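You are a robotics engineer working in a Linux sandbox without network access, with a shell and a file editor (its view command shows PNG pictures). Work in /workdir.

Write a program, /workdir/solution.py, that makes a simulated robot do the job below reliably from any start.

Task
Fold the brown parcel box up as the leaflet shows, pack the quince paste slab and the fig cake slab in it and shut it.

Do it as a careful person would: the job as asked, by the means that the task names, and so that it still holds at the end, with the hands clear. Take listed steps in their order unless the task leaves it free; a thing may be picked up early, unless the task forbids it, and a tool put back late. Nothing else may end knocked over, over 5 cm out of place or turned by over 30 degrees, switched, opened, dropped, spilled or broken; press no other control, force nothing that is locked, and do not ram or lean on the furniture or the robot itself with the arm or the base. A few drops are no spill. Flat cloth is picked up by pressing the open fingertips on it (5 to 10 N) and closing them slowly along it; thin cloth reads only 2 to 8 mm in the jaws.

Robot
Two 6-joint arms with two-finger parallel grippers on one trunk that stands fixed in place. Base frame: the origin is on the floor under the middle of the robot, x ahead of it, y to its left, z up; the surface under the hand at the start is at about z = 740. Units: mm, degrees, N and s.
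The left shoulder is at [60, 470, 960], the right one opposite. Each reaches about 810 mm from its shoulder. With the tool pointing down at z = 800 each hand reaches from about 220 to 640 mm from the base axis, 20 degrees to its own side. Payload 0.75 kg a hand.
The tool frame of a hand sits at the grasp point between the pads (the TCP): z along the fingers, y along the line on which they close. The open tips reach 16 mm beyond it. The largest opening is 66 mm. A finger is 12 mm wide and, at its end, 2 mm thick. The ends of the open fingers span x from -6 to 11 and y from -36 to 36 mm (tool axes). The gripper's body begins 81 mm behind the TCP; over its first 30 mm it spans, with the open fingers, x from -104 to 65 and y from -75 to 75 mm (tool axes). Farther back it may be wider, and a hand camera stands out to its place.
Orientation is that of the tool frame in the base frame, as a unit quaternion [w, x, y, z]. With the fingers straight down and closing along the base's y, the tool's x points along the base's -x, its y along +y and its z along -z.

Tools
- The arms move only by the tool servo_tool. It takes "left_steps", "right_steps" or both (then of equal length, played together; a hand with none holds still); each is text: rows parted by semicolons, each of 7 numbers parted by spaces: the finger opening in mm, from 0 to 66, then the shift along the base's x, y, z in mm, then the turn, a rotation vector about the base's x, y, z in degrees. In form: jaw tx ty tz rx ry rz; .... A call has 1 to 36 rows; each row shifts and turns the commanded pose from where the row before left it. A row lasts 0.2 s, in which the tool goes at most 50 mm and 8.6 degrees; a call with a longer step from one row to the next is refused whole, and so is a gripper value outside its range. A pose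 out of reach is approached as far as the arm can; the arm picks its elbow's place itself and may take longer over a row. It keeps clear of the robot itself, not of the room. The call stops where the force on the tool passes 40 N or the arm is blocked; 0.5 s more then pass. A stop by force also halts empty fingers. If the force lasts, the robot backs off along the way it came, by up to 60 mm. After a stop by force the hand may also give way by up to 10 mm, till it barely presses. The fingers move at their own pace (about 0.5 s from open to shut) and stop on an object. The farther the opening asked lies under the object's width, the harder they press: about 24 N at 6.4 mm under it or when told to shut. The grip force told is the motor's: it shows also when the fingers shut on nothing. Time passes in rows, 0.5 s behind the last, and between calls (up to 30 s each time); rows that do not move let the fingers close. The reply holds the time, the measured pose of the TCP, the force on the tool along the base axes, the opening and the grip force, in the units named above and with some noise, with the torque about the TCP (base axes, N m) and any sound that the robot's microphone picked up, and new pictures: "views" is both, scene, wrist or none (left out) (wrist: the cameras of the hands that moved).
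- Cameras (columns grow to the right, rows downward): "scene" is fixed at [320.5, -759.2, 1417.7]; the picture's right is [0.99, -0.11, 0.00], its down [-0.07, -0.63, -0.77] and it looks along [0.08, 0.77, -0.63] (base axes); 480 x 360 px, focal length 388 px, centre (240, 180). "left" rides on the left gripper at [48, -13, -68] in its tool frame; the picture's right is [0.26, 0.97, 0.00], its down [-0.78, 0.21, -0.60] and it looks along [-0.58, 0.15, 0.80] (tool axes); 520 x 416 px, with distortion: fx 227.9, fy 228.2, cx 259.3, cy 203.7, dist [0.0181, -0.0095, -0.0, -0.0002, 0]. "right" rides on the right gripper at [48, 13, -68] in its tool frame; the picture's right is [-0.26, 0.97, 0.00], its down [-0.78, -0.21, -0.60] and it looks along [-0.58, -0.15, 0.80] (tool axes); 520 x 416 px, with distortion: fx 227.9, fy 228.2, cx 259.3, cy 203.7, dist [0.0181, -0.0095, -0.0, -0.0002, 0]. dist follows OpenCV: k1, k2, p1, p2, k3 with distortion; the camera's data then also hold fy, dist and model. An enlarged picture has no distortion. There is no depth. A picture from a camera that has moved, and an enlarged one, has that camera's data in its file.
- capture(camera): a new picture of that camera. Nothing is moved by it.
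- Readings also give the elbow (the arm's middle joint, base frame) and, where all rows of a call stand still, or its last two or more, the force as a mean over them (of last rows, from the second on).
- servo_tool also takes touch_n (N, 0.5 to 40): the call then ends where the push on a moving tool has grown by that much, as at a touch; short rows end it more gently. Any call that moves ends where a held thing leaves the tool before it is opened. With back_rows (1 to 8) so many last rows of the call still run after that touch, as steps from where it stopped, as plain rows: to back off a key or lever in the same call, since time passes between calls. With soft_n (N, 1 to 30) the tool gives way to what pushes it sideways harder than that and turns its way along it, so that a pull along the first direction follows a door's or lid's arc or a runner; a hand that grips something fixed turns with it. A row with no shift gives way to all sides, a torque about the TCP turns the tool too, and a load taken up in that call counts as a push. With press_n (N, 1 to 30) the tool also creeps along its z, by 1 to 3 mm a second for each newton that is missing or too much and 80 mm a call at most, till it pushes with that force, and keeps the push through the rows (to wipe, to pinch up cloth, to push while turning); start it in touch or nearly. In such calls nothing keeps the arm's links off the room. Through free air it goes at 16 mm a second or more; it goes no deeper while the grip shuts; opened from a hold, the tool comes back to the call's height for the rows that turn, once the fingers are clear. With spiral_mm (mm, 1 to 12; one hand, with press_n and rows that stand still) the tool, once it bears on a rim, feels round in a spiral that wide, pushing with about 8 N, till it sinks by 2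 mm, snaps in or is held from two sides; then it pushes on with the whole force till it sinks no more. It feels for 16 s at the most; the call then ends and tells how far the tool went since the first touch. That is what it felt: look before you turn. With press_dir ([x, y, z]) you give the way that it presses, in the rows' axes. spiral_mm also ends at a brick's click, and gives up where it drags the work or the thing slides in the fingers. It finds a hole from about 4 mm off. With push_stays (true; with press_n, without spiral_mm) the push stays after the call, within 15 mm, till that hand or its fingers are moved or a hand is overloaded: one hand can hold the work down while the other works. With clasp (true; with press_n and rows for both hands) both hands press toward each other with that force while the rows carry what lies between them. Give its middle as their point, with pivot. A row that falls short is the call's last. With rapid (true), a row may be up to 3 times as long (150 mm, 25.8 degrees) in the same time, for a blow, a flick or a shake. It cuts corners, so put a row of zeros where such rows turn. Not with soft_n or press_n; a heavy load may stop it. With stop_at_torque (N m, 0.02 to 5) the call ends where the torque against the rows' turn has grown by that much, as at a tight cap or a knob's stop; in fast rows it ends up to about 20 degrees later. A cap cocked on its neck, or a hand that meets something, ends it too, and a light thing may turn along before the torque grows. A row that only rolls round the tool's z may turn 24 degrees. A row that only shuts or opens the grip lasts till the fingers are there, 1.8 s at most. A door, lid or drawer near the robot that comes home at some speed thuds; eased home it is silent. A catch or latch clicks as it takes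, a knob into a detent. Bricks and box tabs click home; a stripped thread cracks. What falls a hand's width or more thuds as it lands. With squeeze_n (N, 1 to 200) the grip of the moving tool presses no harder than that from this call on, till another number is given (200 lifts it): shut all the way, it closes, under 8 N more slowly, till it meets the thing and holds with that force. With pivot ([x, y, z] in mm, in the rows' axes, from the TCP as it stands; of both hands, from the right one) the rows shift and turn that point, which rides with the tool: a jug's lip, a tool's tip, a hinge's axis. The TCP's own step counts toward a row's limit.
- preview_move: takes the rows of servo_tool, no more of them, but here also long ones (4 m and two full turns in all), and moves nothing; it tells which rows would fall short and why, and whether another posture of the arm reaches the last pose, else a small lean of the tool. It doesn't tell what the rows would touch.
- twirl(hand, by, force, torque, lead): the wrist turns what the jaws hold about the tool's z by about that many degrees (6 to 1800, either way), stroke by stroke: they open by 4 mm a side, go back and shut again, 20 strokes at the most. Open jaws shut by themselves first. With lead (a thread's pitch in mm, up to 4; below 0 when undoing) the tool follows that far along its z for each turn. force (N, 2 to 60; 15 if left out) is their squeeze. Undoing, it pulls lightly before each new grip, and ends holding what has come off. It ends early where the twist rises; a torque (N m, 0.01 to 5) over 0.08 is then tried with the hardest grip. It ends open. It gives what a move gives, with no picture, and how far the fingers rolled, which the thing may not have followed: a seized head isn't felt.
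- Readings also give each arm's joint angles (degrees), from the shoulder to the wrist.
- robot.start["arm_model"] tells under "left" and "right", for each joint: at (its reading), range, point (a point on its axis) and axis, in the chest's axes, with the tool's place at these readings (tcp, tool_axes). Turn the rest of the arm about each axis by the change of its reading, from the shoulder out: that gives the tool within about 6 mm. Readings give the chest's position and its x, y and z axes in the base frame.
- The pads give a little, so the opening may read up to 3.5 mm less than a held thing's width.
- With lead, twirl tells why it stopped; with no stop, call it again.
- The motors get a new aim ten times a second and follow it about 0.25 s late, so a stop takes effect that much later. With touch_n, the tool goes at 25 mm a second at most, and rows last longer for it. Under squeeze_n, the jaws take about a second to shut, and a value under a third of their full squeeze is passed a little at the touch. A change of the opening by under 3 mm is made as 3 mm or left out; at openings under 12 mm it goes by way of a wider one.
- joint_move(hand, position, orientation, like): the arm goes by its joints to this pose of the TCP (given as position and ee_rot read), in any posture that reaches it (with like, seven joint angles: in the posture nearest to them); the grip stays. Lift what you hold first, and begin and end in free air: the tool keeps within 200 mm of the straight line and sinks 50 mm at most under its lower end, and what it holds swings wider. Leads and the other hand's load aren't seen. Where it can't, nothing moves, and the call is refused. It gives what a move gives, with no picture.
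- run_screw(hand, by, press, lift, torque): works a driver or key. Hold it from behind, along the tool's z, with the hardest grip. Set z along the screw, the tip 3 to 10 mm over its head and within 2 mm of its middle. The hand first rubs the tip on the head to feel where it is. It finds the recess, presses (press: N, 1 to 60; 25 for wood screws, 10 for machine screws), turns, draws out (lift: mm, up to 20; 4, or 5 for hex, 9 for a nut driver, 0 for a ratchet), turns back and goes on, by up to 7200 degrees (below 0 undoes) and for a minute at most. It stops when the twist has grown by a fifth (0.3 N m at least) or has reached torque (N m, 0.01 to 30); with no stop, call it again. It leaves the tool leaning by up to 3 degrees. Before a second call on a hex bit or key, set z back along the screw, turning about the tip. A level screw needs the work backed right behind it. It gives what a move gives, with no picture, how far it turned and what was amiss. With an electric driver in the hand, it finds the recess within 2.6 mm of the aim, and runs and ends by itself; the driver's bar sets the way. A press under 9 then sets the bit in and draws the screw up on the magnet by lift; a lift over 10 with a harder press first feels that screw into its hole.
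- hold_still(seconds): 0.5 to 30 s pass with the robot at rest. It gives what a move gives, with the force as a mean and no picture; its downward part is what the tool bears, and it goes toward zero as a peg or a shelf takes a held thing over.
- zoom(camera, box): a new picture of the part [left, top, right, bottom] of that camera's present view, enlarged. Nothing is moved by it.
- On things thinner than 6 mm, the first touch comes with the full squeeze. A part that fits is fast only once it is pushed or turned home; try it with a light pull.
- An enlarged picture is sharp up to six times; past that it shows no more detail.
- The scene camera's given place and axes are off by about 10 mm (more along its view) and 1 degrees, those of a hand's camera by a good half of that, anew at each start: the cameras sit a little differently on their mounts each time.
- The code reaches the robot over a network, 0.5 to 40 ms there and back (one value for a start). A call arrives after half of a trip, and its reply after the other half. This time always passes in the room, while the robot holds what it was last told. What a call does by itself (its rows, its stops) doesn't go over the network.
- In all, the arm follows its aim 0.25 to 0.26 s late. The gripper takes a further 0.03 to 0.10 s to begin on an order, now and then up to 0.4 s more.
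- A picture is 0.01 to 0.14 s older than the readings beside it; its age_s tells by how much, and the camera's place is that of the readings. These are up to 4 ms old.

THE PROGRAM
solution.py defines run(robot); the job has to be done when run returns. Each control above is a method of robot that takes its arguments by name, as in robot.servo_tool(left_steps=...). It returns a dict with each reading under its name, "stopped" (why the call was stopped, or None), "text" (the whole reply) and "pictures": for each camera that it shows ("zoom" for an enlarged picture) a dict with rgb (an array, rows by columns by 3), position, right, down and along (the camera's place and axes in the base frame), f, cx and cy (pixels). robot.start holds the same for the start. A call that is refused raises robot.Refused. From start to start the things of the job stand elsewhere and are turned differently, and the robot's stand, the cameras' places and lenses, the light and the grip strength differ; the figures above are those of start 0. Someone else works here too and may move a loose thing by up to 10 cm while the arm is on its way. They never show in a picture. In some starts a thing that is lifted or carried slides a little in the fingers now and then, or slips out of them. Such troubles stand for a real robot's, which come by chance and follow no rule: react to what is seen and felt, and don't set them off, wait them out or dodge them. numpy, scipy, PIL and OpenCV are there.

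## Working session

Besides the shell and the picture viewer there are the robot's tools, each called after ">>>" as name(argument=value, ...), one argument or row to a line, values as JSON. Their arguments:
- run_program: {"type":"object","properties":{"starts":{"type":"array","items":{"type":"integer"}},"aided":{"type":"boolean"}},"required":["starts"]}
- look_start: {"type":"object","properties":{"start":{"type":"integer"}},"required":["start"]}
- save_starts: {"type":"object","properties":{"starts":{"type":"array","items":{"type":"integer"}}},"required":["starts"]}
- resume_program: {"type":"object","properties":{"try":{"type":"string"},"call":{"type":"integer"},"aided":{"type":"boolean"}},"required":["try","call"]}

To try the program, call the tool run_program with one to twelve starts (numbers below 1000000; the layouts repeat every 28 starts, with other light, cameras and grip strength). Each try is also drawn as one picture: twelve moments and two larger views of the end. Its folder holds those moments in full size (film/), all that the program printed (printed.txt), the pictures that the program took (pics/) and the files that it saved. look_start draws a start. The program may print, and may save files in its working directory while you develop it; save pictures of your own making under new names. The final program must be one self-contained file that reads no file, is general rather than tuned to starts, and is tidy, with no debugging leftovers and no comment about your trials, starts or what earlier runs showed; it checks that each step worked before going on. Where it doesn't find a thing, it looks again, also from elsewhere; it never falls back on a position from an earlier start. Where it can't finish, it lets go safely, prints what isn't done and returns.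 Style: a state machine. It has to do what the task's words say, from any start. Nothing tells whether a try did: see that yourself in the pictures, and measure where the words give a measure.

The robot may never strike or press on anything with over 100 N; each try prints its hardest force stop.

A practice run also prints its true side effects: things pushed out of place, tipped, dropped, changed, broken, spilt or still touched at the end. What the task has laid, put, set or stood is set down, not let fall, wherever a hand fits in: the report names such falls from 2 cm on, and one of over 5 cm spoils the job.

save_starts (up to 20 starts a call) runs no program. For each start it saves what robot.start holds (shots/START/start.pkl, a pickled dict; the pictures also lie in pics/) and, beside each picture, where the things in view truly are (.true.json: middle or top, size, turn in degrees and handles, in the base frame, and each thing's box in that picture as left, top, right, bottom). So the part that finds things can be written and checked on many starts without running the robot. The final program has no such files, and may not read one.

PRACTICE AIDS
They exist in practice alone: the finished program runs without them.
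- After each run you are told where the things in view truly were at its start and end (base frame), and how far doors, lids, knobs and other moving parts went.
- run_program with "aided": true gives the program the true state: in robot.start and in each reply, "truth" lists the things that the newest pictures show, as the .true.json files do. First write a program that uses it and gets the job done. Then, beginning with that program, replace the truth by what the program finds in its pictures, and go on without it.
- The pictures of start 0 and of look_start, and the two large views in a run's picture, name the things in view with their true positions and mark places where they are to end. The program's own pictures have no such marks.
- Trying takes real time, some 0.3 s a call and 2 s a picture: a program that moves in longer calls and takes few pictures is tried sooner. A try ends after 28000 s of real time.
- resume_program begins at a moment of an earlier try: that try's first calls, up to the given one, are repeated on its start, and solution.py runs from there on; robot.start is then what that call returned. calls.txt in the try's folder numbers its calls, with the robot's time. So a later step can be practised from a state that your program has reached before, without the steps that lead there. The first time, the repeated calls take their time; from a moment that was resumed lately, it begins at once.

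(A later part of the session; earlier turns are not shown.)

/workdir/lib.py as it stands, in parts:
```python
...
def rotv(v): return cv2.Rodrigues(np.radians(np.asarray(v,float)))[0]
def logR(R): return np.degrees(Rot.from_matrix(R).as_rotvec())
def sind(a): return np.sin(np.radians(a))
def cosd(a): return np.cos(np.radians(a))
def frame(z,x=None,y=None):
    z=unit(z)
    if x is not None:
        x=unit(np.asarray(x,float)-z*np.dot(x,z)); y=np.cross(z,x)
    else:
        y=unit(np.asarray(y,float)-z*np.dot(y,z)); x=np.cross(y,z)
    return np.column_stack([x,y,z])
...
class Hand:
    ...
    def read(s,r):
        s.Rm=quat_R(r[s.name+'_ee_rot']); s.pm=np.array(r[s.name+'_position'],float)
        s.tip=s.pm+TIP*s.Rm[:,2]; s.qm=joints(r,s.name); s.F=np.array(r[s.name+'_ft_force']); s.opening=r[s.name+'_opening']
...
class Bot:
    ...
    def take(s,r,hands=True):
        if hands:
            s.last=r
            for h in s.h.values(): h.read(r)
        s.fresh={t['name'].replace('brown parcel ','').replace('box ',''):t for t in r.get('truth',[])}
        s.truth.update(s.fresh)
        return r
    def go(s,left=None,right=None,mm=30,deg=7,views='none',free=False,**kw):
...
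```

```bash
cd /workdir; sed -n '/^def run/,$p' runs/013_start0/solution.py; cat tools/geom.py; cat tools/sheet.py
```

```text
def run(robot):
    b=Bot(robot); b.scene=robot.start['pictures']['scene']
    t=b.truth['box']; C=np.array([*t['centre'][:2],740.]); B=rotv([0,0,t['yaw']+90])
    W=lambda u,v,z: C+B@[u,v,z]
    def look(tag):
        b.take(robot.capture(camera='right'),False); print(tag,end=' '); b.angles()
    def scoop(h,P,n,R,hinge_r,up):
        Hd=b.h[h]; sg=np.sign(R[:,1]@n); off=33*sg*R[:,1]
        tang=unit(np.cross([0,0,1],P-Hd.arm.pt[0])); tang*=np.sign(tang@n); k=tang@n
        S=P-tang*8/k+off
        b.go(**{h:[(S+[0,0,70],R,66),(S+[0,0,25],)]},free=True)
        b.go(**{h:[(S+[0,0,12],R)]},free=True)
        b.go(**{h:[(S+[0,0,-0.5],R)]},mm=8); b.show('down',[h])
        Hd.ease([0,0,1],0.5); b.go(**{h:[(None,)]})
        J=Hd.arm.fk(Hd.q,True)[2][:3,0]
        b.jgo(h,[15/(J@n),0,0,0,0,0],6); b.show('in',[h])
        p=Hd.tip+5*n; R=Hd.R
        b.go(**{h:[(p+n*hinge_r*(1-cosd(a))+[0,0,hinge_r*sind(a)],R) for a in np.arange(5,up+1,5)]},mm=3); b.show('up',[h]); look('up')
    RL=B@frame([0,-sind(20),-cosd(20)],x=[-1,0,0]); RR=B@frame([0,sind(20),-cosd(20)],x=[-1,0,0])
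    b.go(left=[(W(0,70,120),RL,0),(W(85,70,25),)],free=True)
    b.go(left=[(W(85,70,15),RL)],free=True)
    b.go(left=[(W(85,70,-2),RL)],mm=8)
    scoop('right',W(85,-145,0),B@[0,1,0],RR,50,60)
    if b.truth['right back ear']['now']<5: return
    RR=B@frame([0,sind(35),-cosd(35)],x=[-1,0,0])
    b.go(right=[(W(85,-150,60),RR),(W(85,-160,60),RR,0),(W(85,-160,12),RR,0)],free=True); look('rel')
    for a in (70,90,110,130,150):
        arc=[(W(85,-95-30*cosd(x)-3*sind(x),1.5+30*sind(x)-3*cosd(x)),RR) for x in range(20,a+1,10)]
        b.go(right=arc,mm=5); look(a)
        b.go(right=arc[::-1]+[(W(85,-150,12),RR)],mm=8); look('rel')
    b.take(robot.hold_still(seconds=25)); look('later')
import json,numpy as np,collections
acc=collections.defaultdict(list)
for s in range(28):
    T={}
    for c in ['scene','right','left']:
        for t in json.load(open(f'shots/{s}/pics/000_{c}.true.json'))['things']: T[t['name']]=t
    b=T['brown parcel box']; c=np.array(b['centre'][:2])
    # refine yaw
    a=np.radians(b['yaw']+90)
    num=[]
    for n,sg in (('left inner wall',1),('right inner wall',-1)):
        t=T.get('brown parcel box '+n)
        if t:
            d=sg*(np.array(t['handles'][0][:2])-c); num.append(np.arctan2(d[1],d[0])-np.pi/2)
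    if num: a=np.mean(num)
    R=np.array([[np.cos(a),np.sin(a)],[-np.sin(a),np.cos(a)]])
    for n,t in T.items():
        if n.startswith('brown parcel box '):
            for k in ('centre','pivot','top'):
                if k in t: acc[n[17:],k].append(R@(np.array(t[k][:2])-c))
            if 'handles' in t: acc[n[17:],'handle'].append(R@(np.array(t['handles'][0][:2])-c))
            if 'shut_open' in t: acc[n[17:],'shut'].append(t['shut_open'])
for k in sorted(acc): 
    if k[1]!='shut' or np.mean(acc[k],0)[0]!=90: print(k,len(acc[k]),np.mean(acc[k],0).round(1),np.std(acc[k],0).round(1))
import sys,glob
from PIL import Image,ImageDraw
def sheet(fs,out,n=3,w=520,h=416,rot=False):
    W=Image.new('RGB',(w*n,h*((len(fs)+n-1)//n)))
    for i,f in enumerate(fs):
        im=Image.open(f).convert('RGB')
        if rot: im=im.rotate(180)
        s=min(w/im.width,h/im.height)
        if abs(s-1)>0.1: im=im.resize((int(im.width*s),int(im.height*s)),Image.LANCZOS)
        ImageDraw.Draw(im).text((3,3),f.split('/')[-1][:-4],fill=(255,255,0))
        W.paste(im,(w*(i%n),h*(i//n)))
    W.save(out)
if __name__=='__main__':
    import argparse
    p=argparse.ArgumentParser();p.add_argument('fs',nargs='+');p.add_argument('-o',default='v/a.png');p.add_argument('-n',type=int,default=3);p.add_argument('-w',type=int,default=520);p.add_argument('-r',action='store_true')
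    a=p.parse_args(); sheet(a.fs,a.o,a.n,a.w,int(a.w*0.8),a.r)
```

```bash
cd /workdir; cat runs/014_start20/pics/002_zoom.json; echo; cat runs/014_start20/pics/001_scene.json; echo; cat shots/20/pics/000_scene.true.json | head -c 3000; python3 -c "
from PIL import Image; print(Image.open('runs/014_start20/pics/002_zoom.png').size)"
```

```text
{"position": [345.6, -105.5, 1709.7], "right": [0.9074, -0.4203, 0.0], "down": [-0.4008, -0.8652, -0.3015], "along": [0.1267, 0.2736, -0.9535], "f": 2601.4, "cx": 630.0, "cy": 270.0, "age_s": 0.055}
{"position": [345.6, -105.5, 1709.7], "right": [0.9074, -0.4203, 0.0], "down": [-0.4008, -0.8652, -0.3015], "along": [0.1267, 0.2736, -0.9535], "f": 433.6, "cx": 240.0, "cy": 180.0, "age_s": 0.045}
{"time_s": 0.0, "things": [{"name": "brown parcel box", "centre": [338.0, 68.0, 741.0], "size": [196.0, 113.0, 3.0], "yaw": -102.0, "tilt": 0, "foot_top_z": [740.0, 743.0], "box": [175, 203, 243, 302]}, {"name": "quince paste slab", "centre": [504.0, 344.0, 750.0], "size": [88.0, 50.0, 21.0], "yaw": 91.0, "tilt": 0, "foot_top_z": [740.0, 761.0], "box": [208, 97, 242, 137]}, {"name": "brown parcel box inside", "top": [342.0, 67.0, 743.0], "size": [152.0, 86.0], "yaw": -102.0}, {"name": "fig cake slab", "centre": [535.0, -172.0, 750.0], "size": [100.0, 44.0, 20.0], "yaw": -44.0, "tilt": 0, "foot_top_z": [740.0, 760.0], "box": [317, 297, 370, 332]}, {"name": "brown parcel box right wall top", "centre": [304.0, -96.0, 741.0], "moves": "turns", "axis": [-0.98, 0.2, 0.0], "pivot": [304.0, -92.0, 741.0], "now": 0.0, "shut_open": [90.0, 0.0], "box": [201, 329, 220, 337]}, {"name": "brown parcel box right outer wall", "centre": [311.0, -61.0, 741.0], "moves": "turns", "axis": [-0.98, 0.2, 0.0], "pivot": [318.0, -29.0, 741.0], "now": -0.0, "shut_open":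 [90.0, 0.0], "box": [193, 298, 221, 335]}, {"name": "brown parcel box right inner wall", "centre": [297.0, -130.0, 741.0], "handles": [[292.0, -154.0, 741.0]], "moves": "turns", "axis": [-0.98, 0.2, 0.0], "pivot": [303.0, -99.0, 741.0], "now": 0.0, "shut_open": [90.0, 0.0], "box": [202, 332, 220, 355]}, {"name": "brown parcel box right back ear", "centre": [399.0, -68.0, 741.0], "handles": [[391.0, -86.0, 741.0]], "moves": "turns", "axis": [-0.98, 0.2, 0.0], "pivot": [406.0, -43.0, 741.0], "now": 0.0, "shut_open": [90.0, 0.0], "box": [254, 281, 275, 295]}, {"name": "brown parcel box right front ear", "centre": [227.0, -32.0, 741.0], "handles": [[227.0, -52.0, 741.0]], "moves": "turns", "axis": [-0.98, 0.2, 0.0], "pivot": [230.0, -7.0, 741.0], "now": -0.0, "shut_open": [90.0, 0.0], "box": [164, 301, 195, 332]}, {"name": "brown parcel box right lid wing", "centre": [488.0, -77.0, 741.0], "handles": [[494.0, -103.0, 741.0]], "moves": "turns", "axis": [-0.98, 0.2, 0.0], "pivot": [491.0, -53.0, 741.0], "now": 0.0, "shut_open": [90.0, 0.0], "box": [275, 265, 320, 285]}, {"name": "brown parcel box back wall", "centre": [425.0, 50.0, 741.0], "moves": "turns", "axis": [-0.2, -0.98, 0.0], "pivot": [393.0, 56.0, 741.0], "now": -0.0, "shut_open": [90.0, 0.0], "box": [225, 197, 275, 285]}, {"name": "brown parcel box front wall", "centre": [251.0, 86.0, 741.0], "moves": "turns", "axis": [0.2, 0.98, 0.0], "pivot": [282.0, 79.0, 741.0], "now": 0.0, "shut_open": [90.0, 0.0], "box": [148, 216, 193, 309]}, {"name": "brown parcel box left wall top", "centre": [372.0, 231.0, 741.0], "moves": "turns", "axis": [0.98, -0.2, 0.0], "pivot": [371.0, 228.0, 741.0], "now": 0.0, "shut_open": [90.0, 0.0], "box": [171, 174, 217, 187]}, {"name": "brown parcel box left outer wall", "centre": [364.0, 196.0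, 741.0], "moves": "turns", "axis": [0.98, -0.2, 0.0], "pivot": [358.0, 164.0, 741.0], "now": -0.0, "shut_open": [90.0, 0.0], "box": [170, (480, 360)
```

View /workdir/runs/014_start20/pics/001_scene.png

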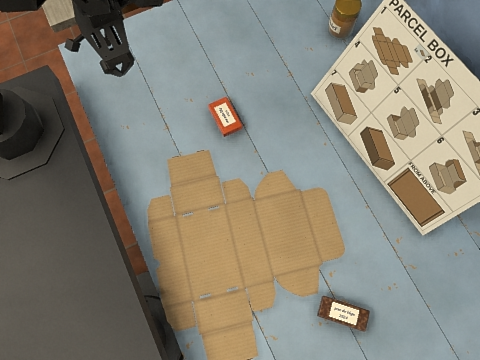

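```bash
cd /workdir; cat > tools/mosaic.py <<'EOF'
import json,glob,numpy as np,cv2
C=np.array([338,68,743.]); a=np.radians(-102+90); U=np.array([np.cos(a),np.sin(a),0]); V=np.array([-np.sin(a),np.cos(a),0])
S=2.6
us=np.arange(-160,320,1/S); vs=np.arange(255,-255,-1/S)
P=C+us[None,:,None]*U+vs[:,None,None]*V
acc=np.zeros(P.shape); w=np.zeros(P.shape[:2])
for f in sorted(glob.glob('runs/014_start20/pics/*_zoom.png')):
    c=json.load(open(f[:-4]+'.json')); im=cv2.imread(f)
    d=P-c['position']; z=d@c['along']; x=c['cx']+c['f']*(d@c['right'])/z; y=c['cy']+c['f']*(d@c['down'])/z
    m=np.clip(np.minimum(np.minimum(x,479-x),np.minimum(y,359-y)),0,30)
    acc+=cv2.remap(im,x.astype('f4'),y.astype('f4'),cv2.INTER_LINEAR)*m[...,None]; w+=m
out=(acc/np.maximum(w,1e-6)[...,None]).astype('u1')
cv2.imwrite('v/mosaic.png',out); print(out.shape)
EOF
python3 tools/mosaic.py
```

```text
(1327, 1248, 3)
```

View /workdir/v/mosaic.png

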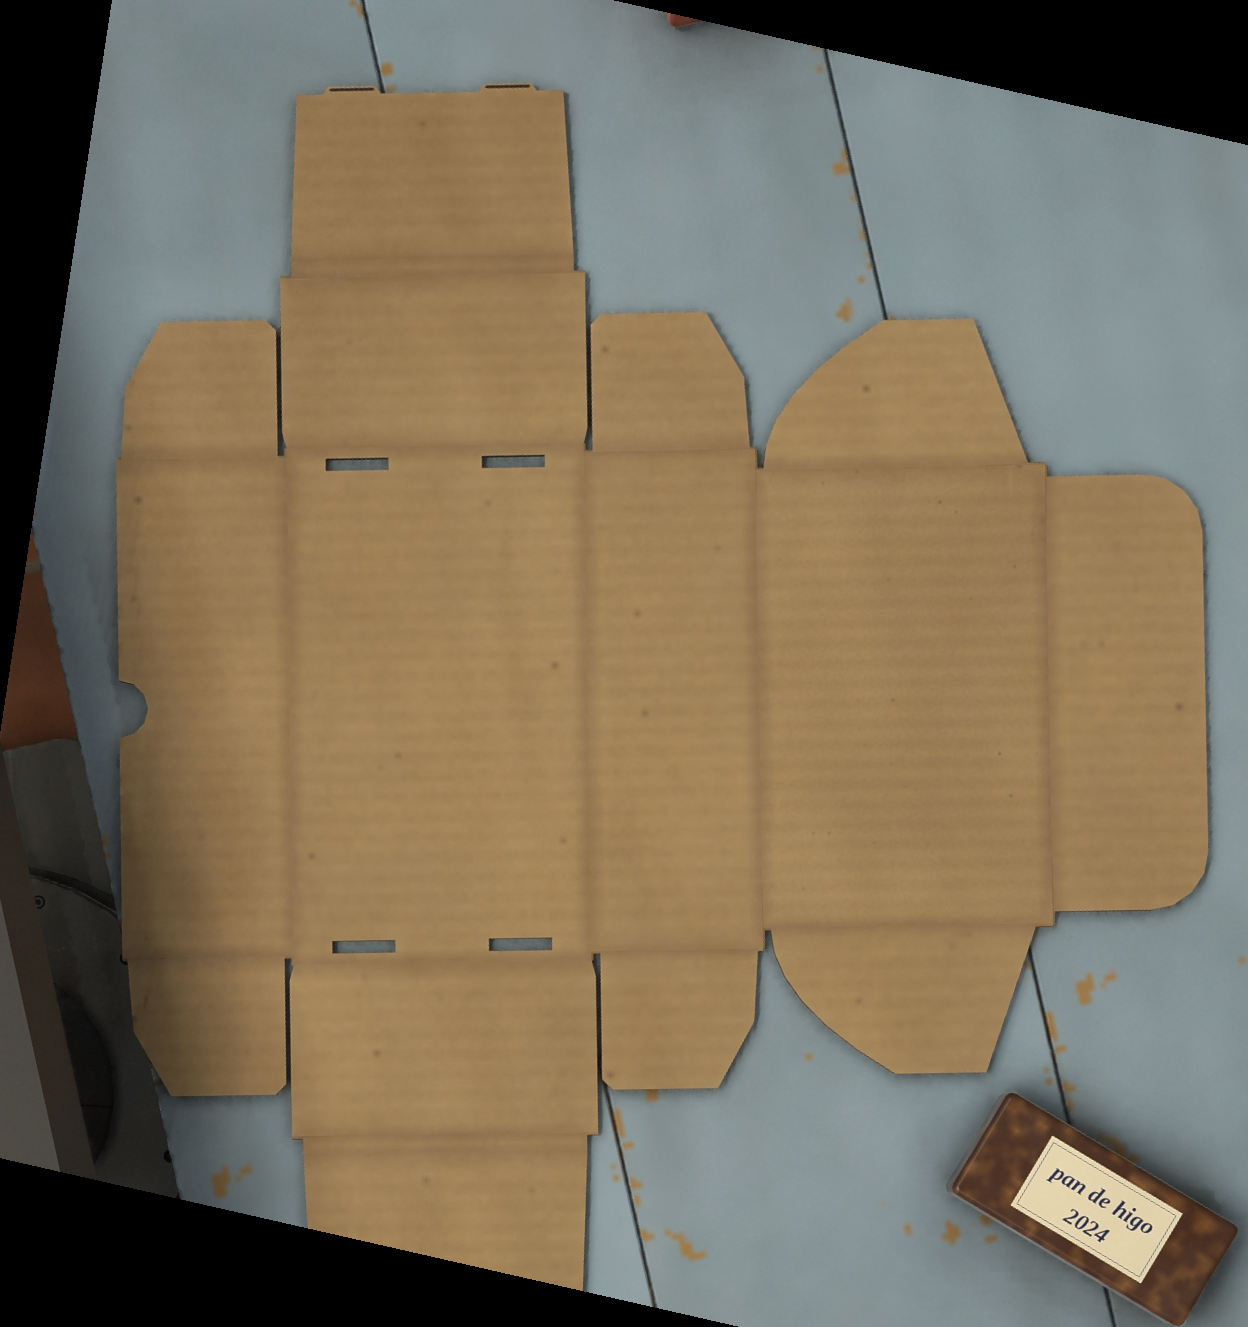

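```bash
cd /workdir; cat > /tmp/o.py <<'EOF'
import numpy as np
a=np.radians(0.8); S=2.636
def T(p):
    x,y=p[0]-439.5,704-p[1]
    return round((x*np.cos(a)+y*np.sin(a))/S,1),round((-x*np.sin(a)+y*np.cos(a))/S,1)
D={'inner':[(291,276),(297,96),(324,94),(328,87),(376,86),(380,93),(482,91),(486,84),(533,84),(537,90),(565,91),(574,271)],
'outer':[(281,277),(586,272),(587,435),(585,447),(282,440),(285,455),(292,1138),(601,1134),(303,1140),(588,1136)],
'lfe':[(117,460),(122,458),(125,388),(160,323),(266,320),(276,329),(278,455)],
'rfe':[(123,960),(128,962),(133,1030),(170,1095),(276,1094),(286,1085),(285,959)],
'lbe':[(592,448),(591,323),(600,313),(707,313),(744,376),(750,447),(756,448),(757,466)],
'rbe':[(600,954),(602,1080),(611,1089),(719,1088),(754,1023),(758,952),(764,950),(764,931)],
'lw':[(764,466),(768,440),(780,412),(805,380),(840,350),(885,321),(975,319),(1028,462),(1046,464)],
'rw':[(771,931),(776,958),(790,987),(815,1016),(850,1045),(895,1073),(987,1072),(1036,927),(1054,925)],
'flap':[(1047,476),(1155,475),(1180,482),(1196,502),(1202,530),(1208,855),(1203,882),(1186,902),(1160,909),(1055,911)],
'notch':[(119,681),(147,709),(121,738)],'slots':[(326,458),(388,471),(482,455),(545,467),(332,941),(395,952),(489,938),(552,950)]}
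for k,v in D.items(): print(k,[tuple(map(float,T(p))) for p in v])
EOF
python3 /tmp/o.py; python3 - <<'EOF'
import pickle
s=pickle.load(open('/workdir/shots/3/start.pkl','rb'))
print(s.keys()); print({k:v for k,v in s['pictures']['left'].items() if k!='rgb'}); print(s['left_position'],s['left_ee_rot'],s['left_joint angles']); print(s['arm_model']['left'])
EOF
python3 tools/sheet.py -n 4 -w 390 shots/{1,2,5,9}/pics/000_left.png shots/{1,2,5,9}/pics/000_right.png
```

```text
inner [(-54.1, 163.1), (-50.8, 231.4), (-40.6, 232.0), (-39.0, 234.6), (-20.8, 234.8), (-19.3, 232.1), (19.4, 232.3), (20.9, 234.9), (38.8, 234.7), (40.2, 232.4), (50.9, 231.9), (53.3, 163.5)]
outer [(-57.9, 162.8), (57.9, 163.1), (57.4, 101.3), (56.6, 96.7), (-58.3, 101.0), (-57.3, 95.3), (-58.2, -163.8), (59.0, -164.0), (-54.1, -164.7), (54.0, -164.7)]
lfe [(-121.0, 94.3), (-119.1, 95.0), (-117.6, 121.5), (-104.0, 146.0), (-63.8, 146.6), (-60.0, 143.1), (-59.9, 95.3)]
rfe [(-121.4, -95.4), (-119.5, -96.2), (-118.0, -122.0), (-104.3, -146.9), (-64.1, -147.1), (-60.2, -143.7), (-60.0, -95.9)]
lbe [(59.2, 96.3), (59.5, 143.7), (63.0, 147.5), (103.5, 146.9), (117.2, 122.8), (119.1, 95.8), (121.4, 95.4), (121.7, 88.6)]
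rbe [(59.6, -95.7), (59.6, -143.5), (63.0, -146.9), (104.0, -147.1), (117.6, -122.7), (119.5, -95.8), (121.8, -95.0), (121.9, -87.8)]
lw [(124.4, 88.6), (126.0, 98.4), (130.7, 109.0), (140.4, 121.0), (153.8, 132.2), (171.0, 142.9), (205.2, 143.2), (224.5, 88.7), (231.3, 87.8)]
rw [(124.5, -87.9), (126.3, -98.1), (131.5, -109.2), (140.8, -120.3), (153.9, -131.5), (170.8, -142.4), (205.7, -142.5), (225.1, -87.7), (231.9, -87.1)]
flap [(231.6, 83.3), (272.6, 83.1), (282.1, 80.3), (288.0, 72.6), (290.2, 62.0), (290.7, -61.3), (288.7, -71.6), (282.1, -79.1), (272.2, -81.6), (232.4, -81.8)]
notch [(-121.5, 10.4), (-111.0, -0.3), (-121.0, -11.2)]
slots [(-41.8, 93.9), (-18.3, 88.7), (17.4, 94.2), (41.3, 89.3), (-42.0, -89.3), (-18.2, -93.8), (17.5, -89.0), (41.4, -93.9)]
dict_keys(['stopped', 'text', 't', 'left_position', 'left_ee_rot', 'left_ft_force', 'left_torque', 'left_opening', 'left_gripper_force', 'left_joint angles', 'left_elbow', 'right_position', 'right_ee_rot', 'right_ft_force', 'right_torque', 'right_opening', 'right_gripper_force', 'right_joint angles', 'right_elbow', 'chest position', 'chest axes', 'pictures', 'arm_model'])
{'position': array([ 216.6,  105.8, 1142.6]), 'right': array([-0.2563,  0.9666,  0.0104]), 'down': array([0.7786, 0.2001, 0.5947]), 'along': array([ 0.5728,  0.1605, -0.8039]), 'f': 227.9, 'cx': 259.3, 'cy': 203.7, 'fy': 228.2, 'dist': array([ 0.0181, -0.0095, -0.    , -0.0002,  0.    ]), 'model': 'radial', 'age_s': 0.044}
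[265.2, 118.5, 1075.4] [-0.002, 0.0, 1.0, 0.005] [59.7, 10.0, 0.0, 74.2, 0.0, 96.4, 59.7]
{'at': [59.72, 9.99, 0.0, 74.25, 0.02, 96.41, 59.67], 'range': [[-175.0, 175.0], [-104.0, 70.0], [0.0, 0.0], [2.0, 178.0], [-175.0, 175.0], [-105.0, 126.0], [-175.0, 175.0]], 'point': [[60.0, 470.0, -48.1], [60.0, 470.0, 0.0], [60.0, 470.0, 0.0], [115.8, 374.4, 285.1], [216.2, 202.5, 305.2], [266.3, 116.6, 315.2], [265.7, 117.6, 210.5]], 'axis': [[0.0, 0.0, -1.0], [0.8636, 0.5042, 0.0], [0.0, 0.0, 0.0], [0.8636, 0.5042, 0.0], [-0.5017, 0.8592, -0.1003], [0.8636, 0.5042, -0.0003], [0.006, -0.0097, 0.9999]], 'slides': [False, False, False, False, False, False, False], 'tcp': [265.2, 118.6, 115.5], 'tool_axes': [[-1.0, 0.0002, 0.0052], [0.0002, 1.0, 0.0097], [-0.0052, 0.0097, -0.9999]]}
```

View /workdir/v/a.png

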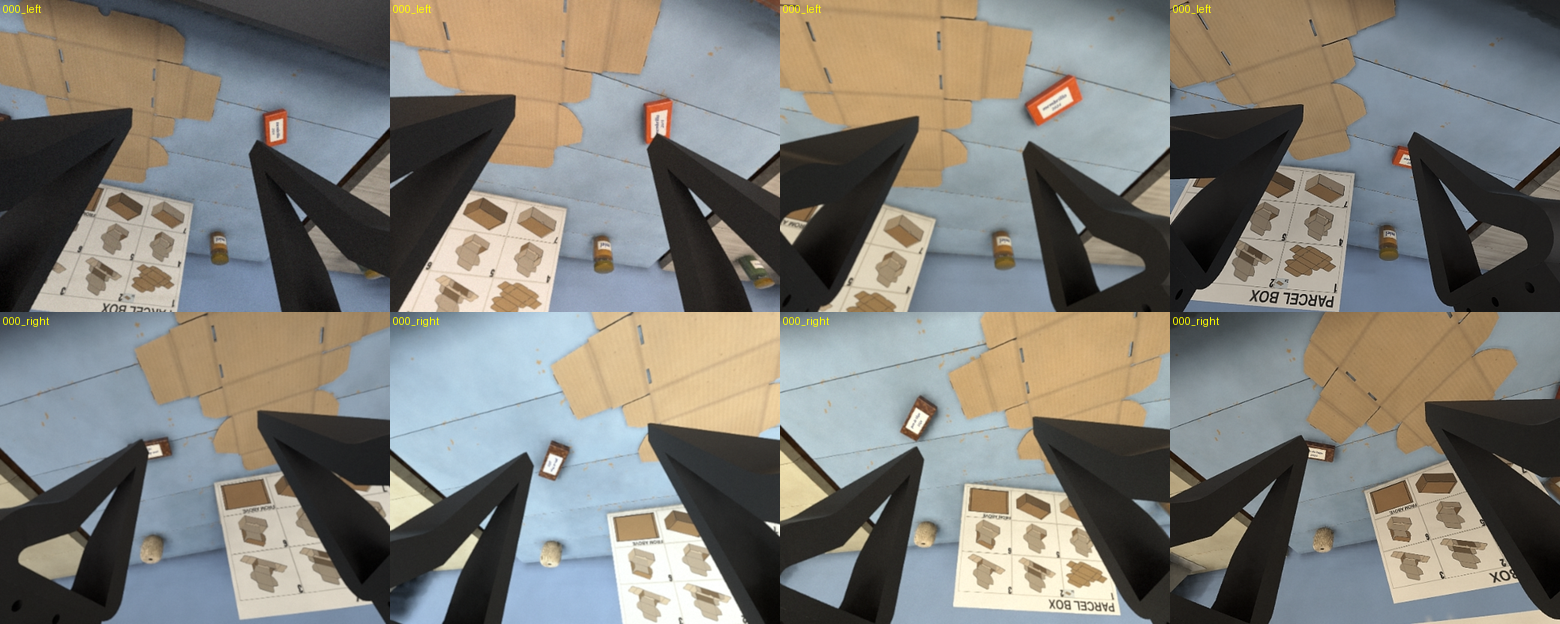

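```bash
cd /workdir; cat > model.py <<'EOF'
TABLE=740.0
def mirror(pts): return list(pts)+[(u,-v) for u,v in pts[::-1]]
def blank():
    P={'base':(None,None,None,mirror([(-56.5,98.2),(56.5,98.2)])),
       'front':('base',(-56.5,0),(0,1),mirror([(-111,3),(-114,8),(-121.4,10.8),(-121.4,95),(-56.5,95)])),
       'back':('base',(56.5,0),(0,-1),mirror([(56.5,95),(121.6,95)])),
       'lid':('back',(121.6,0),(0,-1),mirror([(121.6,87.6),(231.6,87.6)])),
       'flap':('lid',(231.4,0),(0,-1),mirror([(231.6,82.5),(272.4,82.4),(282.1,79.7),(288.3,72.1),(290.4,61.7)]))}
    ear=[(59.6,95),(59.8,143.5),(63.3,146.9),(103.8,146.8),(117.6,122.3),(119.3,95)]
    for n,s in (('L',1),('R',-1)):
        side={'outer':('base',98.2,[(-57,98.2),(-58.3,102),(-58.3,163.3),(58.3,163.3),(58.3,102),(57,98.2)]),
              'top':('outer'+n,163.3,[(-54,163.3),(-53.7,170.1),(53.7,170.1),(54,163.3)]),
              'inner':('top'+n,170.1,[(-53.7,170.1),(-50.9,231.8),(-40.4,231.8),(-39,234.6),(-20.8,234.6),(-19.4,231.8),(19.4,231.8),(20.8,234.6),(39,234.6),(40.4,231.8),(50.9,231.8),(53.7,170.1)]),
              'fear':('front',95,[(-u,v) for u,v in ear[::-1]]),
              'bear':('back',95,ear),
              'wing':('lid',87.2,[(124.4,87.6),(126.1,98.2),(131.1,109.1),(140.6,120.6),(153.8,131.8),(170.9,142.6),(205.4,142.8),(224.9,87.6)])}
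        for k,(parent,at,pts) in side.items():
            P[k+n]=(parent,(0,s*at),(s,0),[(u,s*v) for u,v in pts[::s]])
    return P
PANELS=blank(); NAMES=list(PANELS)
def placed(S):
    T={}
    for n,(parent,at,axis,_) in PANELS.items():
        if parent is None:
            T[n]=(rotv([0,0,S['yaw']]),np.array([S['x'],S['y'],TABLE]))
        else:
            R,t=T[parent]; Q=rotv(np.array([*axis,0.])*S.get(n,0)); a=np.array([*at,1.5])
            T[n]=(R@Q,t+R@(a-Q@a))
    return T
def outline_samples(step=5.0):
    out=[]
    for i,n in enumerate(NAMES):
        pts=np.array(PANELS[n][3],float)
        for a,b in zip(pts,np.roll(pts,-1,0)):
            L=np.linalg.norm(b-a); k=int(round(L/step)); d=(b-a)/max(L,1e-9)
            out+=[(i,*(a+(b-a)*(j+.5)/k),*d) for j in range(k)]
    out=np.array(out)
    return out[:,0].astype(int),out[:,1:3],out[:,3:5]
EDGE_PANEL,EDGE_AT,EDGE_DIR=outline_samples()
def to_world(T,idx,pts):
    R=np.array([T[n][0] for n in NAMES])[idx]; t=np.array([T[n][1] for n in NAMES])[idx]
    return np.einsum('nij,nj->ni',R,pts)+t
class View:
    def __init__(s,pic):
        rgb=pic['rgb']; s.f=float(pic['f']); s.c=np.array([pic['cx'],pic['cy']],float)
        if pic.get('dist') is not None:
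            K=np.array([[s.f,0,s.c[0]],[0,pic['fy'],s.c[1]],[0,0,1]]); K2=K.copy(); K2[1,1]=s.f
            rgb=cv2.undistort(rgb,K,np.asarray(pic['dist'],float),None,K2)
        s.rgb=rgb; s.p=np.array(pic['position'],float)
        U,_,V=np.linalg.svd(np.column_stack([pic['right'],pic['down'],pic['along']])); s.R=U@V
        s.p0,s.R0=s.p.copy(),s.R.copy()
        im=cv2.GaussianBlur(rgb.astype(np.float32),(0,0),0.7); r,g,b=im[...,0],im[...,1],im[...,2]; tot=r+g+b+12
        s.warm=(r-b)/tot; s.light=tot/3; s.red=(r-g)/tot; s.rb=r-b
    def project(s,P,pose=None):
        R,p=pose or (s.R,s.p); c=(P-p)@R
        return s.c-0.5+s.f*c[...,:2]/np.maximum(c[...,2:],5),c[...,2]
    def sample(s,im,xy):
        return cv2.remap(im,xy[...,0].astype(np.float32),xy[...,1].astype(np.float32),cv2.INTER_LINEAR,borderMode=cv2.BORDER_CONSTANT,borderValue=0)
    def silhouette(s,T):
        m=np.zeros(s.warm.shape,np.uint8)
        for n in NAMES:
            pts=np.array(PANELS[n][3],float)
            for z in (0,3):
                W=np.c_[pts,np.full(len(pts),z)]@T[n][0].T+T[n][1]
                d=(W-s.p)@s.R[:,2]-10; keep=[]
                for i in range(len(W)):
                    j=(i+1)%len(W)
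                    if d[i]>0: keep.append(W[i])
                    if d[i]*d[j]<0: keep.append(W[i]+(W[j]-W[i])*d[i]/(d[i]-d[j]))
                if len(keep)>2: cv2.fillPoly(m,[np.round(s.project(np.array(keep))[0]*8).astype(np.int32)],1,shift=3)
        return m
    def match(s,T,reach):
        n=len(EDGE_PANEL); at=lambda xy,z: to_world(T,EDGE_PANEL,np.c_[xy,np.full(n,z)])
        (a0,z0),(a1,_),(b,_)=s.project(at(EDGE_AT,0)),s.project(at(EDGE_AT,3)),s.project(at(EDGE_AT+EDGE_DIR,3))
        t=b-a1; N=np.c_[t[:,1],-t[:,0]]/np.maximum(np.linalg.norm(t,axis=1),1e-6)[:,None]
        mask=s.silhouette(T).astype(np.float32); mid=(a0+a1)/2; gap=2.5+np.abs(((a1-a0)*N).sum(1))[:,None]/2
        o,i=s.sample(mask,(mid+gap*N)[None])[0],s.sample(mask,(mid-gap*N)[None])[0]
        N*=np.where(o>i,-1,1)[:,None]; top=((a1-a0)*N).sum(1)>0; a=np.where(top[:,None],a1,a0)
        h,w=s.warm.shape
        ok=(np.minimum(o,i)<0.1)&(z0>20)&(a[:,0]>3)&(a[:,0]<w-4)&(a[:,1]>3)&(a[:,1]<h-4)&(np.linalg.norm(t,axis=1)*z0/s.f>0.2)
        idx=np.nonzero(ok)[0]
        if not len(idx): return idx,np.zeros((0,3)),np.zeros((0,2)),np.zeros((0,2))
        k=np.arange(-reach-3,reach+4); xy=a[idx,None]+k[None,:,None]*N[idx,None]
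        warm,light,rb,red=(s.sample(im,xy) for im in (s.warm,s.light,s.rb,s.red))
        card=(warm>0.07)&(light>45)&(red<0.75*warm); table=(warm<0.0)&(light>45)
        step=rb[:,2:-4]-rb[:,4:-2]
        good=card[:,:-6]&card[:,1:-5]&table[:,5:-1]&table[:,6:]
        score=np.where(good,step/(1+(k[3:-3]/reach)**2),0); j=score.argmax(1); r=np.arange(len(idx))
        hi,lo=rb[r,j+1],rb[r,j+5]
        frac=sum(np.clip((rb[r,j+m]-lo)/np.maximum(hi-lo,1),0,1) for m in (2,3,4))
        found=a[idx]+(k[j+3]-1.5+frac)[:,None]*N[idx]; got=score[r,j]>0
        idx=idx[got]
        return idx,np.c_[EDGE_AT[idx],3.0*top[idx]],found[got],N[idx]
def fit(S,views,free,cam_sigma,reaches=(24,16,10,6,4,3)):
    S=dict(S); keys=list(free); S0=dict(S); nk=len(keys)
    sig=np.r_[[free[k] for k in keys],np.concatenate([np.repeat(c,3) for c in cam_sigma])]; x=np.zeros(len(sig))
    start=[(v.R,v.p) for v in views]
    def state(x): return {**S0,**{k:S0.get(k,0)+x[i] for i,k in enumerate(keys)}}
    def pose(x,i): d=x[nk+6*i:nk+6*i+6]; return rotv(d[3:])@start[i][0],start[i][1]+d[:3]
    def resid(x,M):
        T=placed(state(x))
        return np.concatenate([((v.project(to_world(T,EDGE_PANEL[m[0]],m[1]),pose(x,i))[0]-m[2])*m[3]).sum(1) for i,(v,m) in enumerate(zip(views,M))])
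    for reach in reaches:
        T=placed(state(x)); M=[v.match(T,reach) for v in views]
        r=resid(x,M); J=np.column_stack([(resid(x+0.02*e,M)-r)/0.02 for e in np.eye(len(x))])
        d=np.zeros(len(x)); c=max(0.8,reach/4)
        for it in range(6):
            w=1/(1+((r+J@d)/(c*(3 if it<2 else 1)))**2)/c**2*0.25
            A=J.T@(J*w[:,None])+np.diag(1/sig**2); d=-np.linalg.solve(A,J.T@(w*r)+x/sig**2)
        x=x+d
        for i,v in enumerate(views): v.R,v.p=pose(x,i)
    r=resid(x,M)
    return state(x),dict(n=int((np.abs(r)<1.5).sum()),rms=float(np.sqrt(np.mean(np.minimum(r**2,2.25)))) if len(r) else 9,sd=np.sqrt(np.diag(np.linalg.inv(A))),M=M)
def overlay(v,S,M=None,k=2):
    im=cv2.resize(v.rgb,None,fx=k,fy=k,interpolation=cv2.INTER_CUBIC); T=placed(S)
    for n in NAMES:
        pts=np.array(PANELS[n][3],float); xy,z=v.project(np.c_[pts,np.full(len(pts),3)]@T[n][0].T+T[n][1])
        if z.min()>10: cv2.polylines(im,[np.round(((xy+.5)*k-.5)*8).astype(np.int32)],True,(0,255,0),1,cv2.LINE_AA,3)
    if M is not None:
        for p in M[2]: cv2.circle(im,tuple(np.round((p+.5)*k-.5).astype(int)),1,(255,0,255),-1)
    return im
EOF
cat > exp.py <<'EOF'
def run(robot):
    b=Bot(robot); t=b.truth['box']; C=np.array([*t['centre'][:2],740.]); log=[]
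    def cap():
        log.append({k:v for k,v in b.last.items() if k!='text'})
    cap()
    seq=[((-80,120,220),(0,0),0),((-20,150,130),(0,20),0),((-30,200,70),(0,45),0),((60,150,60),(0,45),0),((80,140,100),(25,45),0),((-40,150,100),(-15,40),0),
         ((0,130,110),(0,20),45),((0,130,110),(0,20),90),((60,130,130),(0,0),90),((0,130,110),(0,20),-45),((0,130,110),(0,0),-90),((40,130,120),(-25,0),0),((-80,120,220),(0,0),0)]
    for (u,v,z),(tu,tv),spin in seq:
        w={}
        for h in H:
            s=SIDE[h]; R=frame([-sind(tu),-s*sind(tv),-np.sqrt(1-sind(tu)**2-sind(tv)**2)],x=[-cosd(spin),s*sind(spin),0])
            w[h]=[(np.array([C[0]+u,s*v,740+z]),R)]
        b.go(**w,mm=45,deg=8,free=True); b.take(robot.hold_still(seconds=0.5))
        r=dict(b.last); r['pictures']={}
        for h in H: r['pictures'].update(robot.capture(camera=h)['pictures'])
        b.last=r; cap()
    pickle.dump((log,b.truth),open('log.pkl','wb'))
EOF
cat lib.py exp.py > solution.py
cat > /tmp/t1.py <<'EOF'
exec(open('/workdir/lib.py').read()); exec(open('/workdir/model.py').read())
import time
def truth_state(T):
    b=T['box']; c=np.array(b['centre'][:2]); A=[];B=[]
    ref={'left inner wall':(0,227),'right inner wall':(0,-227)}
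    yaw=b['yaw']+90
    if all(k in T for k in ref):
        d=np.array(T['left inner wall']['handles'][0][:2])-T['right inner wall']['handles'][0][:2]; yaw=np.degrees(np.arctan2(d[1],d[0]))-90
    return dict(x=c[0],y=c[1],yaw=(yaw+180)%360-180)
def shot_truth(s):
    T={}
    for c in ['scene','right','left']:
        for t in json.load(open(f'/workdir/shots/{s}/pics/000_{c}.true.json'))['things']: T[t['name'].replace('brown parcel ','').replace('box ','')]=t
    return T
if __name__=='__main__':
  for s in (1,2,5,9):
    r=pickle.load(open(f'/workdir/shots/{s}/start.pkl','rb')); S=truth_state(shot_truth(s))
    for h in ('left','right','scene'):
        v=View(r['pictures'][h]); t0=time.time(); S2,info=fit(S,[v],{},[(15,4)])
        print(s,h,info['n'],round(info['rms'],2),v.p-v.p0,logR(v.R@v.R0.T),info['sd'],round(time.time()-t0,2))
        if s==9: cv2.imwrite(f'/workdir/v/f_{h}.png',overlay(v,S2,info['M'][0])[...,::-1])
EOF
cp /tmp/t1.py tools/dev.py; python3 tools/dev.py; python3 tools/sheet.py -n 2 -w 900 v/f_left.png v/f_right.png
```

```text
1 left 231 0.13 [ 0.5  3.2 -1.6] [-1.5  2.9 -1.2] [1.6 2.3 1.5 0.3 0.2 0.1] 0.03
1 right 186 0.17 [-4.6 -5.9  5.8] [3.2 1.  0.1] [2.2 2.3 1.5 0.3 0.3 0.1] 0.03
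1 scene 336 0.14 [  4.4  -9.8 -11.6] [-0.2  0.6  0. ] [3.4 2.1 4.  0.2 0.2 0.1] 0.02
2 left 163 0.24 [  8.9   3.9 -10.1] [-0.4  1.7  2.5] [1.7 2.6 1.3 0.4 0.3 0.1] 0.02
2 right 114 0.29 [-3.7  5.7 -8.9] [-1.3 -3.  -0.1] [3.5 2.1 2.2 0.3 0.6 0.2] 0.02
2 scene 325 0.18 [ 8.3 -8.8 -6.7] [-0.6 -0.6  1.1] [4.4 3.2 5.  0.2 0.2 0.1] 0.03
5 left 168 0.27 [-5.   2.3  5.9] [ 1.3  1.1 -1.5] [1.6 1.8 1.2 0.3 0.3 0.1] 0.03
5 right 161 0.26 [-5.5  0.4 -1.5] [-0.9 -2.   3.7] [2.7 2.5 2.4 0.3 0.4 0.1] 0.03
5 scene 315 0.24 [-0.6 11.2  3.3] [-0.4 -0.2 -0.8] [3.7 2.1 3.6 0.2 0.2 0.1] 0.03
9 left 165 0.18 [-9.7 -1.1  9.7] [-2.7  0.8  1.1] [3.3 1.9 2.6 0.3 0.5 0.1] 0.03
9 right 190 0.21 [-1.1  5.  -3.7] [ 2.2 -3.1 -2.5] [2.7 3.3 1.4 0.4 0.4 0.1] 0.03
9 scene 291 0.29 [-8.8 -2.2  5.6] [-0.7 -0.3  1. ] [2.8 2.  4.1 0.2 0.2 0.1] 0.03
```

>>> run_program(
  starts=[0,20],
  aided=true,
)

```text
start 0: the program ran to its end; ended at 38 s after 52 calls; force stops 0; side effects: none; picture: runs/015_start0/film.png
truly, at the start (base frame, mm): brown parcel box middle [331.0, 38.0, 741.0], turned -89.0 degrees; quince paste slab middle [463.0, 295.0, 750.0], turned -106.0 degrees; brown parcel box inside top [335.0, 38.0, 743.0], turned -89.0 degrees; fig cake slab middle [377.0, -335.0, 750.0], turned -114.0 degrees; brown parcel box left back ear middle [416.0, 160.0, 741.0], turned to 0.0 degrees (shut 90.0, open 0.0); brown parcel box right wall top middle [334.0, -129.0, 741.0], turned to 0.0 degrees (shut 90.0, open 0.0); brown parcel box right inner wall middle [335.0, -164.0, 741.0], turned to 0.0 degrees (shut 90.0, open 0.0); brown parcel box left wall top middle [327.0, 205.0, 741.0], turned to 0.0 degrees (shut 90.0, open 0.0); brown parcel box left inner wall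 middle [326.0, 240.0, 741.0], turned to 0.0 degrees (shut 90.0, open 0.0); brown parcel box right outer wall middle [334.0, -93.0, 741.0], turned to -0.0 degrees (shut 90.0, open 0.0); brown parcel box left outer wall middle [328.0, 169.0, 741.0], turned to -0.0 degrees (shut 90.0, open 0.0); brown parcel box right front ear middle [246.0, -84.0, 741.0], turned to -0.0 degrees (shut 90.0, open 0.0); brown parcel box left lid wing middle [505.0, 153.0, 741.0], turned to 0.0 degrees (shut 90.0, open 0.0); brown parcel box right back ear middle [421.0, -80.0, 741.0], turned to 0.0 degrees (shut 90.0, open 0.0); brown parcel box left front ear middle [241.0, 156.0, 741.0], turned to -0.0 degrees (shut 90.0, open 0.0); brown parcel box back wall middle [420.0, 40.0, 741.0], turned to -0.0 degrees (shut 90.0, open 0.0)
truly, at the end (base frame, mm): brown parcel box middle [331.0, 38.0, 741.0], turned -89.0 degrees; quince paste slab middle [463.0, 295.0, 750.0], turned -106.0 degrees; brown parcel box inside top [335.0, 38.0, 743.0], turned -89.0 degrees; fig cake slab middle [377.0, -335.0, 750.0], turned -114.0 degrees; brown parcel box right front ear middle [246.0, -84.0, 741.0], turned to -0.0 degrees (shut 90.0, open 0.0); brown parcel box left front ear middle [241.0, 156.0, 741.0], turned to -0.0 degrees (shut 90.0, open 0.0); brown parcel box front wall middle [242.0, 36.0, 741.0], turned to 0.0 degrees (shut 90.0, open 0.0); brown parcel box right wall top middle [334.0, -129.0, 741.0], turned to 0.0 degrees (shut 90.0, open 0.0); brown parcel box right outer wall middle [334.0, -93.0, 741.0], turned to -0.0 degrees (shut 90.0, open 0.0); brown parcel box left outer wall middle [328.0, 169.0, 741.0], turned to -0.0 degrees (shut 90.0, open 0.0); brown parcel box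 right inner wall middle [335.0, -164.0, 741.0], turned to 0.0 degrees (shut 90.0, open 0.0); brown parcel box left wall top middle [327.0, 205.0, 741.0], turned to 0.0 degrees (shut 90.0, open 0.0); brown parcel box left inner wall middle [326.0, 240.0, 741.0], turned to 0.0 degrees (shut 90.0, open 0.0); brown parcel box left back ear middle [416.0, 160.0, 741.0], turned to 0.0 degrees (shut 90.0, open 0.0); brown parcel box right back ear middle [421.0, -80.0, 741.0], turned to 0.0 degrees (shut 90.0, open 0.0); brown parcel box back wall middle [420.0, 40.0, 741.0], turned to -0.0 degrees (shut 90.0, open 0.0)
truly, parts that move: brown parcel box left back ear turns from 90 (shut) to 0 (open) degrees: 0 at the start, 0 to 0 on the way, 0 at the end; brown parcel box right wall top turns from 90 (shut) to 0 (open) degrees: 0 at the start, 0 to 0 on the way, 0 at the end; brown parcel box right inner wall turns from 90 (shut) to 0 (open) degrees: 0 at the start, 0 to 0 on the way, 0 at the end; brown parcel box left wall top turns from 90 (shut) to 0 (open) degrees: 0 at the start, 0 to 0 on the way, 0 at the end; brown parcel box left inner wall turns from 90 (shut) to 0 (open) degrees: 0 at the start, 0 to 0 on the way, 0 at the end; brown parcel box right outer wall turns from 90 (shut) to 0 (open) degrees: -0 at the start, -0 to -0 on the way, -0 at the end; brown parcel box left outer wall turns from 90 (shut) to 0 (open) degrees: -0 at the start, -0 to -0 on the way, -0 at the end; brown parcel box right front ear turns from 90 (shut) to 0 (open) degrees: -0 at the start, -0 to -0 on the way, -0 at the end
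SINGULAR left [ 40.8   8.7 123.3  35.   35.6  14. ] [ 36.3   9.3 129.6  53.6  32.5  -8. ]
SINGULAR left [ 36.3   9.3 129.6  53.6  32.5  -8. ] [ 31.3  11.5 134.8  72.9  34.  -31.8]
SINGULAR left [ 31.3  11.5 134.8  72.9  34.  -31.8] [ 26.   15.6 138.7  87.5  39.5 -52.3]
SINGULAR right [ 40.4   7.7 123.8  34.9  36.   14.1] [ 36.    8.5 129.9  53.4  32.8  -7.8]
SINGULAR right [ 36.    8.5 129.9  53.4  32.8  -7.8] [ 31.1  11.1 134.9  72.7  34.1 -31.6]
SINGULAR right [ 31.1  11.1 134.9  72.7  34.1 -31.6] [ 26.   15.6 138.7  87.5  39.5 -52.2]
SINGULAR left [ 38.4  10.7 135.4  95.6  26.5 -46.3] [ 46.    6.8 141.5 122.7  18.1 -66.6]
SINGULAR right [ 38.5  10.7 135.4  95.7  26.4 -46.2] [ 46.    6.8 141.5 122.7  18.1 -66.5]
OFF left [2.6 0.3 4.9]
SINGULAR left [ 45.8   5.8 140.6 115.7  16.5 -60.8] [ 44.5   6.6 136.8  91.   16.9 -43.6]
SINGULAR left [ 44.5   6.6 136.8  91.   16.9 -43.6] [ 43.6   7.6 132.8  70.2  19.3 -29.8]
SINGULAR right [ 45.7   6.3 140.7 116.6  17.2 -61.7] [ 44.4   6.9 136.9  92.3  17.4 -44.9]
SINGULAR right [ 44.4   6.9 136.9  92.3  17.4 -44.9] [ 43.5   7.9 132.8  71.4  19.6 -31. ]
OFF right [ 0.2 -1.6 -5.3]
OFF left [ 4.5 -2.7  1.9]
OFF right [5.  2.7 1.6]

start 20: the program ran to its end; ended at 36 s after 52 calls; force stops 0; side effects: none; picture: runs/015_start20/film.png
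truly, at the start (base frame, mm): brown parcel box middle [338.0, 68.0, 741.0], turned -102.0 degrees; quince paste slab middle [504.0, 344.0, 750.0], turned 91.0 degrees; brown parcel box inside top [342.0, 67.0, 743.0], turned -102.0 degrees; fig cake slab middle [535.0, -172.0, 750.0], turned -44.0 degrees; brown parcel box right wall top middle [304.0, -96.0, 741.0], turned to 0.0 degrees (shut 90.0, open 0.0); brown parcel box right outer wall middle [311.0, -61.0, 741.0], turned to -0.0 degrees (shut 90.0, open 0.0); brown parcel box right inner wall middle [297.0, -130.0, 741.0], turned to 0.0 degrees (shut 90.0, open 0.0); brown parcel box right back ear middle [399.0, -68.0, 741.0], turned to 0.0 degrees (shut 90.0, open 0.0); brown parcel box right front ear middle [227.0, -32.0, 741.0], turned to -0.0 degrees (shut 90.0, open 0.0); brown parcel box right lid wing middle [488.0, -77.0, 741.0], turned to 0.0 degrees (shut 90.0, open 0.0); brown parcel box back wall middle [425.0, 50.0, 741.0], turned to -0.0 degrees (shut 90.0, open 0.0); brown parcel box front wall middle [251.0, 86.0, 741.0], turned to 0.0 degrees (shut 90.0, open 0.0); brown parcel box left wall top middle [372.0, 231.0, 741.0], turned to 0.0 degrees (shut 90.0, open 0.0); brown parcel box left outer wall middle [364.0, 196.0, 741.0], turned to -0.0 degrees (shut 90.0, open 0.0); brown parcel box left inner wall middle [379.0, 266.0, 741.0], turned to 0.0 degrees (shut 90.0, open 0.0); brown parcel box lid middle [510.0, 32.0, 741.0], turned to -0.0 degrees (shut 90.0, open 0.0)
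truly, at the end (base frame, mm): brown parcel box middle [338.0, 68.0, 741.0], turned -102.0 degrees; quince paste slab middle [504.0, 344.0, 750.0], turned 91.0 degrees; brown parcel box inside top [342.0, 67.0, 743.0], turned -102.0 degrees; fig cake slab middle [535.0, -172.0, 750.0], turned -44.0 degrees; brown parcel box front wall middle [251.0, 86.0, 741.0], turned to 0.0 degrees (shut 90.0, open 0.0); brown parcel box right inner wall middle [297.0, -130.0, 741.0], turned to 0.0 degrees (shut 90.0, open 0.0); brown parcel box right wall top middle [304.0, -96.0, 741.0], turned to 0.0 degrees (shut 90.0, open 0.0); brown parcel box right outer wall middle [311.0, -61.0, 741.0], turned to -0.0 degrees (shut 90.0, open 0.0); brown parcel box left front ear middle [276.0, 203.0, 741.0], turned to -0.0 degrees (shut 90.0, open 0.0); brown parcel box right front ear middle [227.0, -32.0, 741.0], turned to -0.0 degrees (shut 90.0, open 0.0); brown parcel box left outer wall middle [364.0, 196.0, 741.0], turned to -0.0 degrees (shut 90.0, open 0.0); brown parcel box right back ear middle [399.0, -68.0, 741.0], turned to 0.0 degrees (shut 90.0, open 0.0); brown parcel box left wall top middle [372.0, 231.0, 741.0], turned to 0.0 degrees (shut 90.0, open 0.0); brown parcel box back wall middle [425.0, 50.0, 741.0], turned to -0.0 degrees (shut 90.0, open 0.0); brown parcel box left inner wall middle [379.0, 266.0, 741.0], turned to 0.0 degrees (shut 90.0, open 0.0); brown parcel box left back ear middle [448.0, 167.0, 741.0], turned to 0.0 degrees (shut 90.0, open 0.0)
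truly, parts that move: brown parcel box right wall top turns from 90 (shut) to 0 (open) degrees: 0 at the start, 0 to 0 on the way, 0 at the end; brown parcel box right outer wall turns from 90 (shut) to 0 (open) degrees: -0 at the start, -0 to -0 on the way, -0 at the end; brown parcel box right inner wall turns from 90 (shut) to 0 (open) degrees: 0 at the start, 0 to 0 on the way, 0 at the end; brown parcel box right back ear turns from 90 (shut) to 0 (open) degrees: 0 at the start, 0 to 0 on the way, 0 at the end; brown parcel box right front ear turns from 90 (shut) to 0 (open) degrees: -0 at the start, -0 to -0 on the way, -0 at the end; brown parcel box right lid wing turns from 90 (shut) to 0 (open) degrees: 0 at the start, 0 to 0 on the way, 0 at the end; brown parcel box back wall turns from 90 (shut) to 0 (open) degrees: -0 at the start, -0 to -0 on the way, -0 at the end; brown parcel box front wall turns from 90 (shut) to 0 (open) degrees: 0 at the start, 0 to 0 on the way, 0 at the end
SINGULAR left [ 40.    8.8 122.4  34.5  36.2  14. ] [ 35.5   9.5 128.6  52.7  33.2  -7.6]
SINGULAR left [ 35.5   9.5 128.6  52.7  33.2  -7.6] [ 30.6  12.  133.6  71.6  34.5 -31. ]
SINGULAR left [ 30.6  12.  133.6  71.6  34.5 -31. ] [ 25.3  16.3 137.4  86.1  39.9 -51.2]
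SINGULAR right [ 39.8   8.4 122.6  34.9  36.4  13.5] [ 35.3   9.2 128.7  52.9  33.3  -7.9]
SINGULAR right [ 35.3   9.2 128.7  52.9  33.3  -7.9] [ 30.5  11.8 133.7  71.7  34.6 -31.1]
SINGULAR right [ 30.5  11.8 133.7  71.7  34.6 -31.1] [ 25.3  16.3 137.4  86.1  39.9 -51.2]
SINGULAR left [ 37.7  11.3 134.3  94.   26.8 -45. ] [ 44.9   7.4 140.5 119.8  18.4 -64.5]
SINGULAR right [ 37.6  11.4 134.3  94.2  26.9 -45.3] [ 44.8   7.4 140.5 119.8  18.4 -64.5]
OFF left [ 2.  -1.3  5.4]
SINGULAR left [ 44.6   6.6 139.6 113.2  17.7 -59.9] [ 43.4   7.4 135.7  89.9  18.1 -43.8]
SINGULAR right [ 44.9   6.7 139.3 111.4  17.  -57.3] [ 43.7   7.5 135.5  87.9  17.7 -41.2]
```

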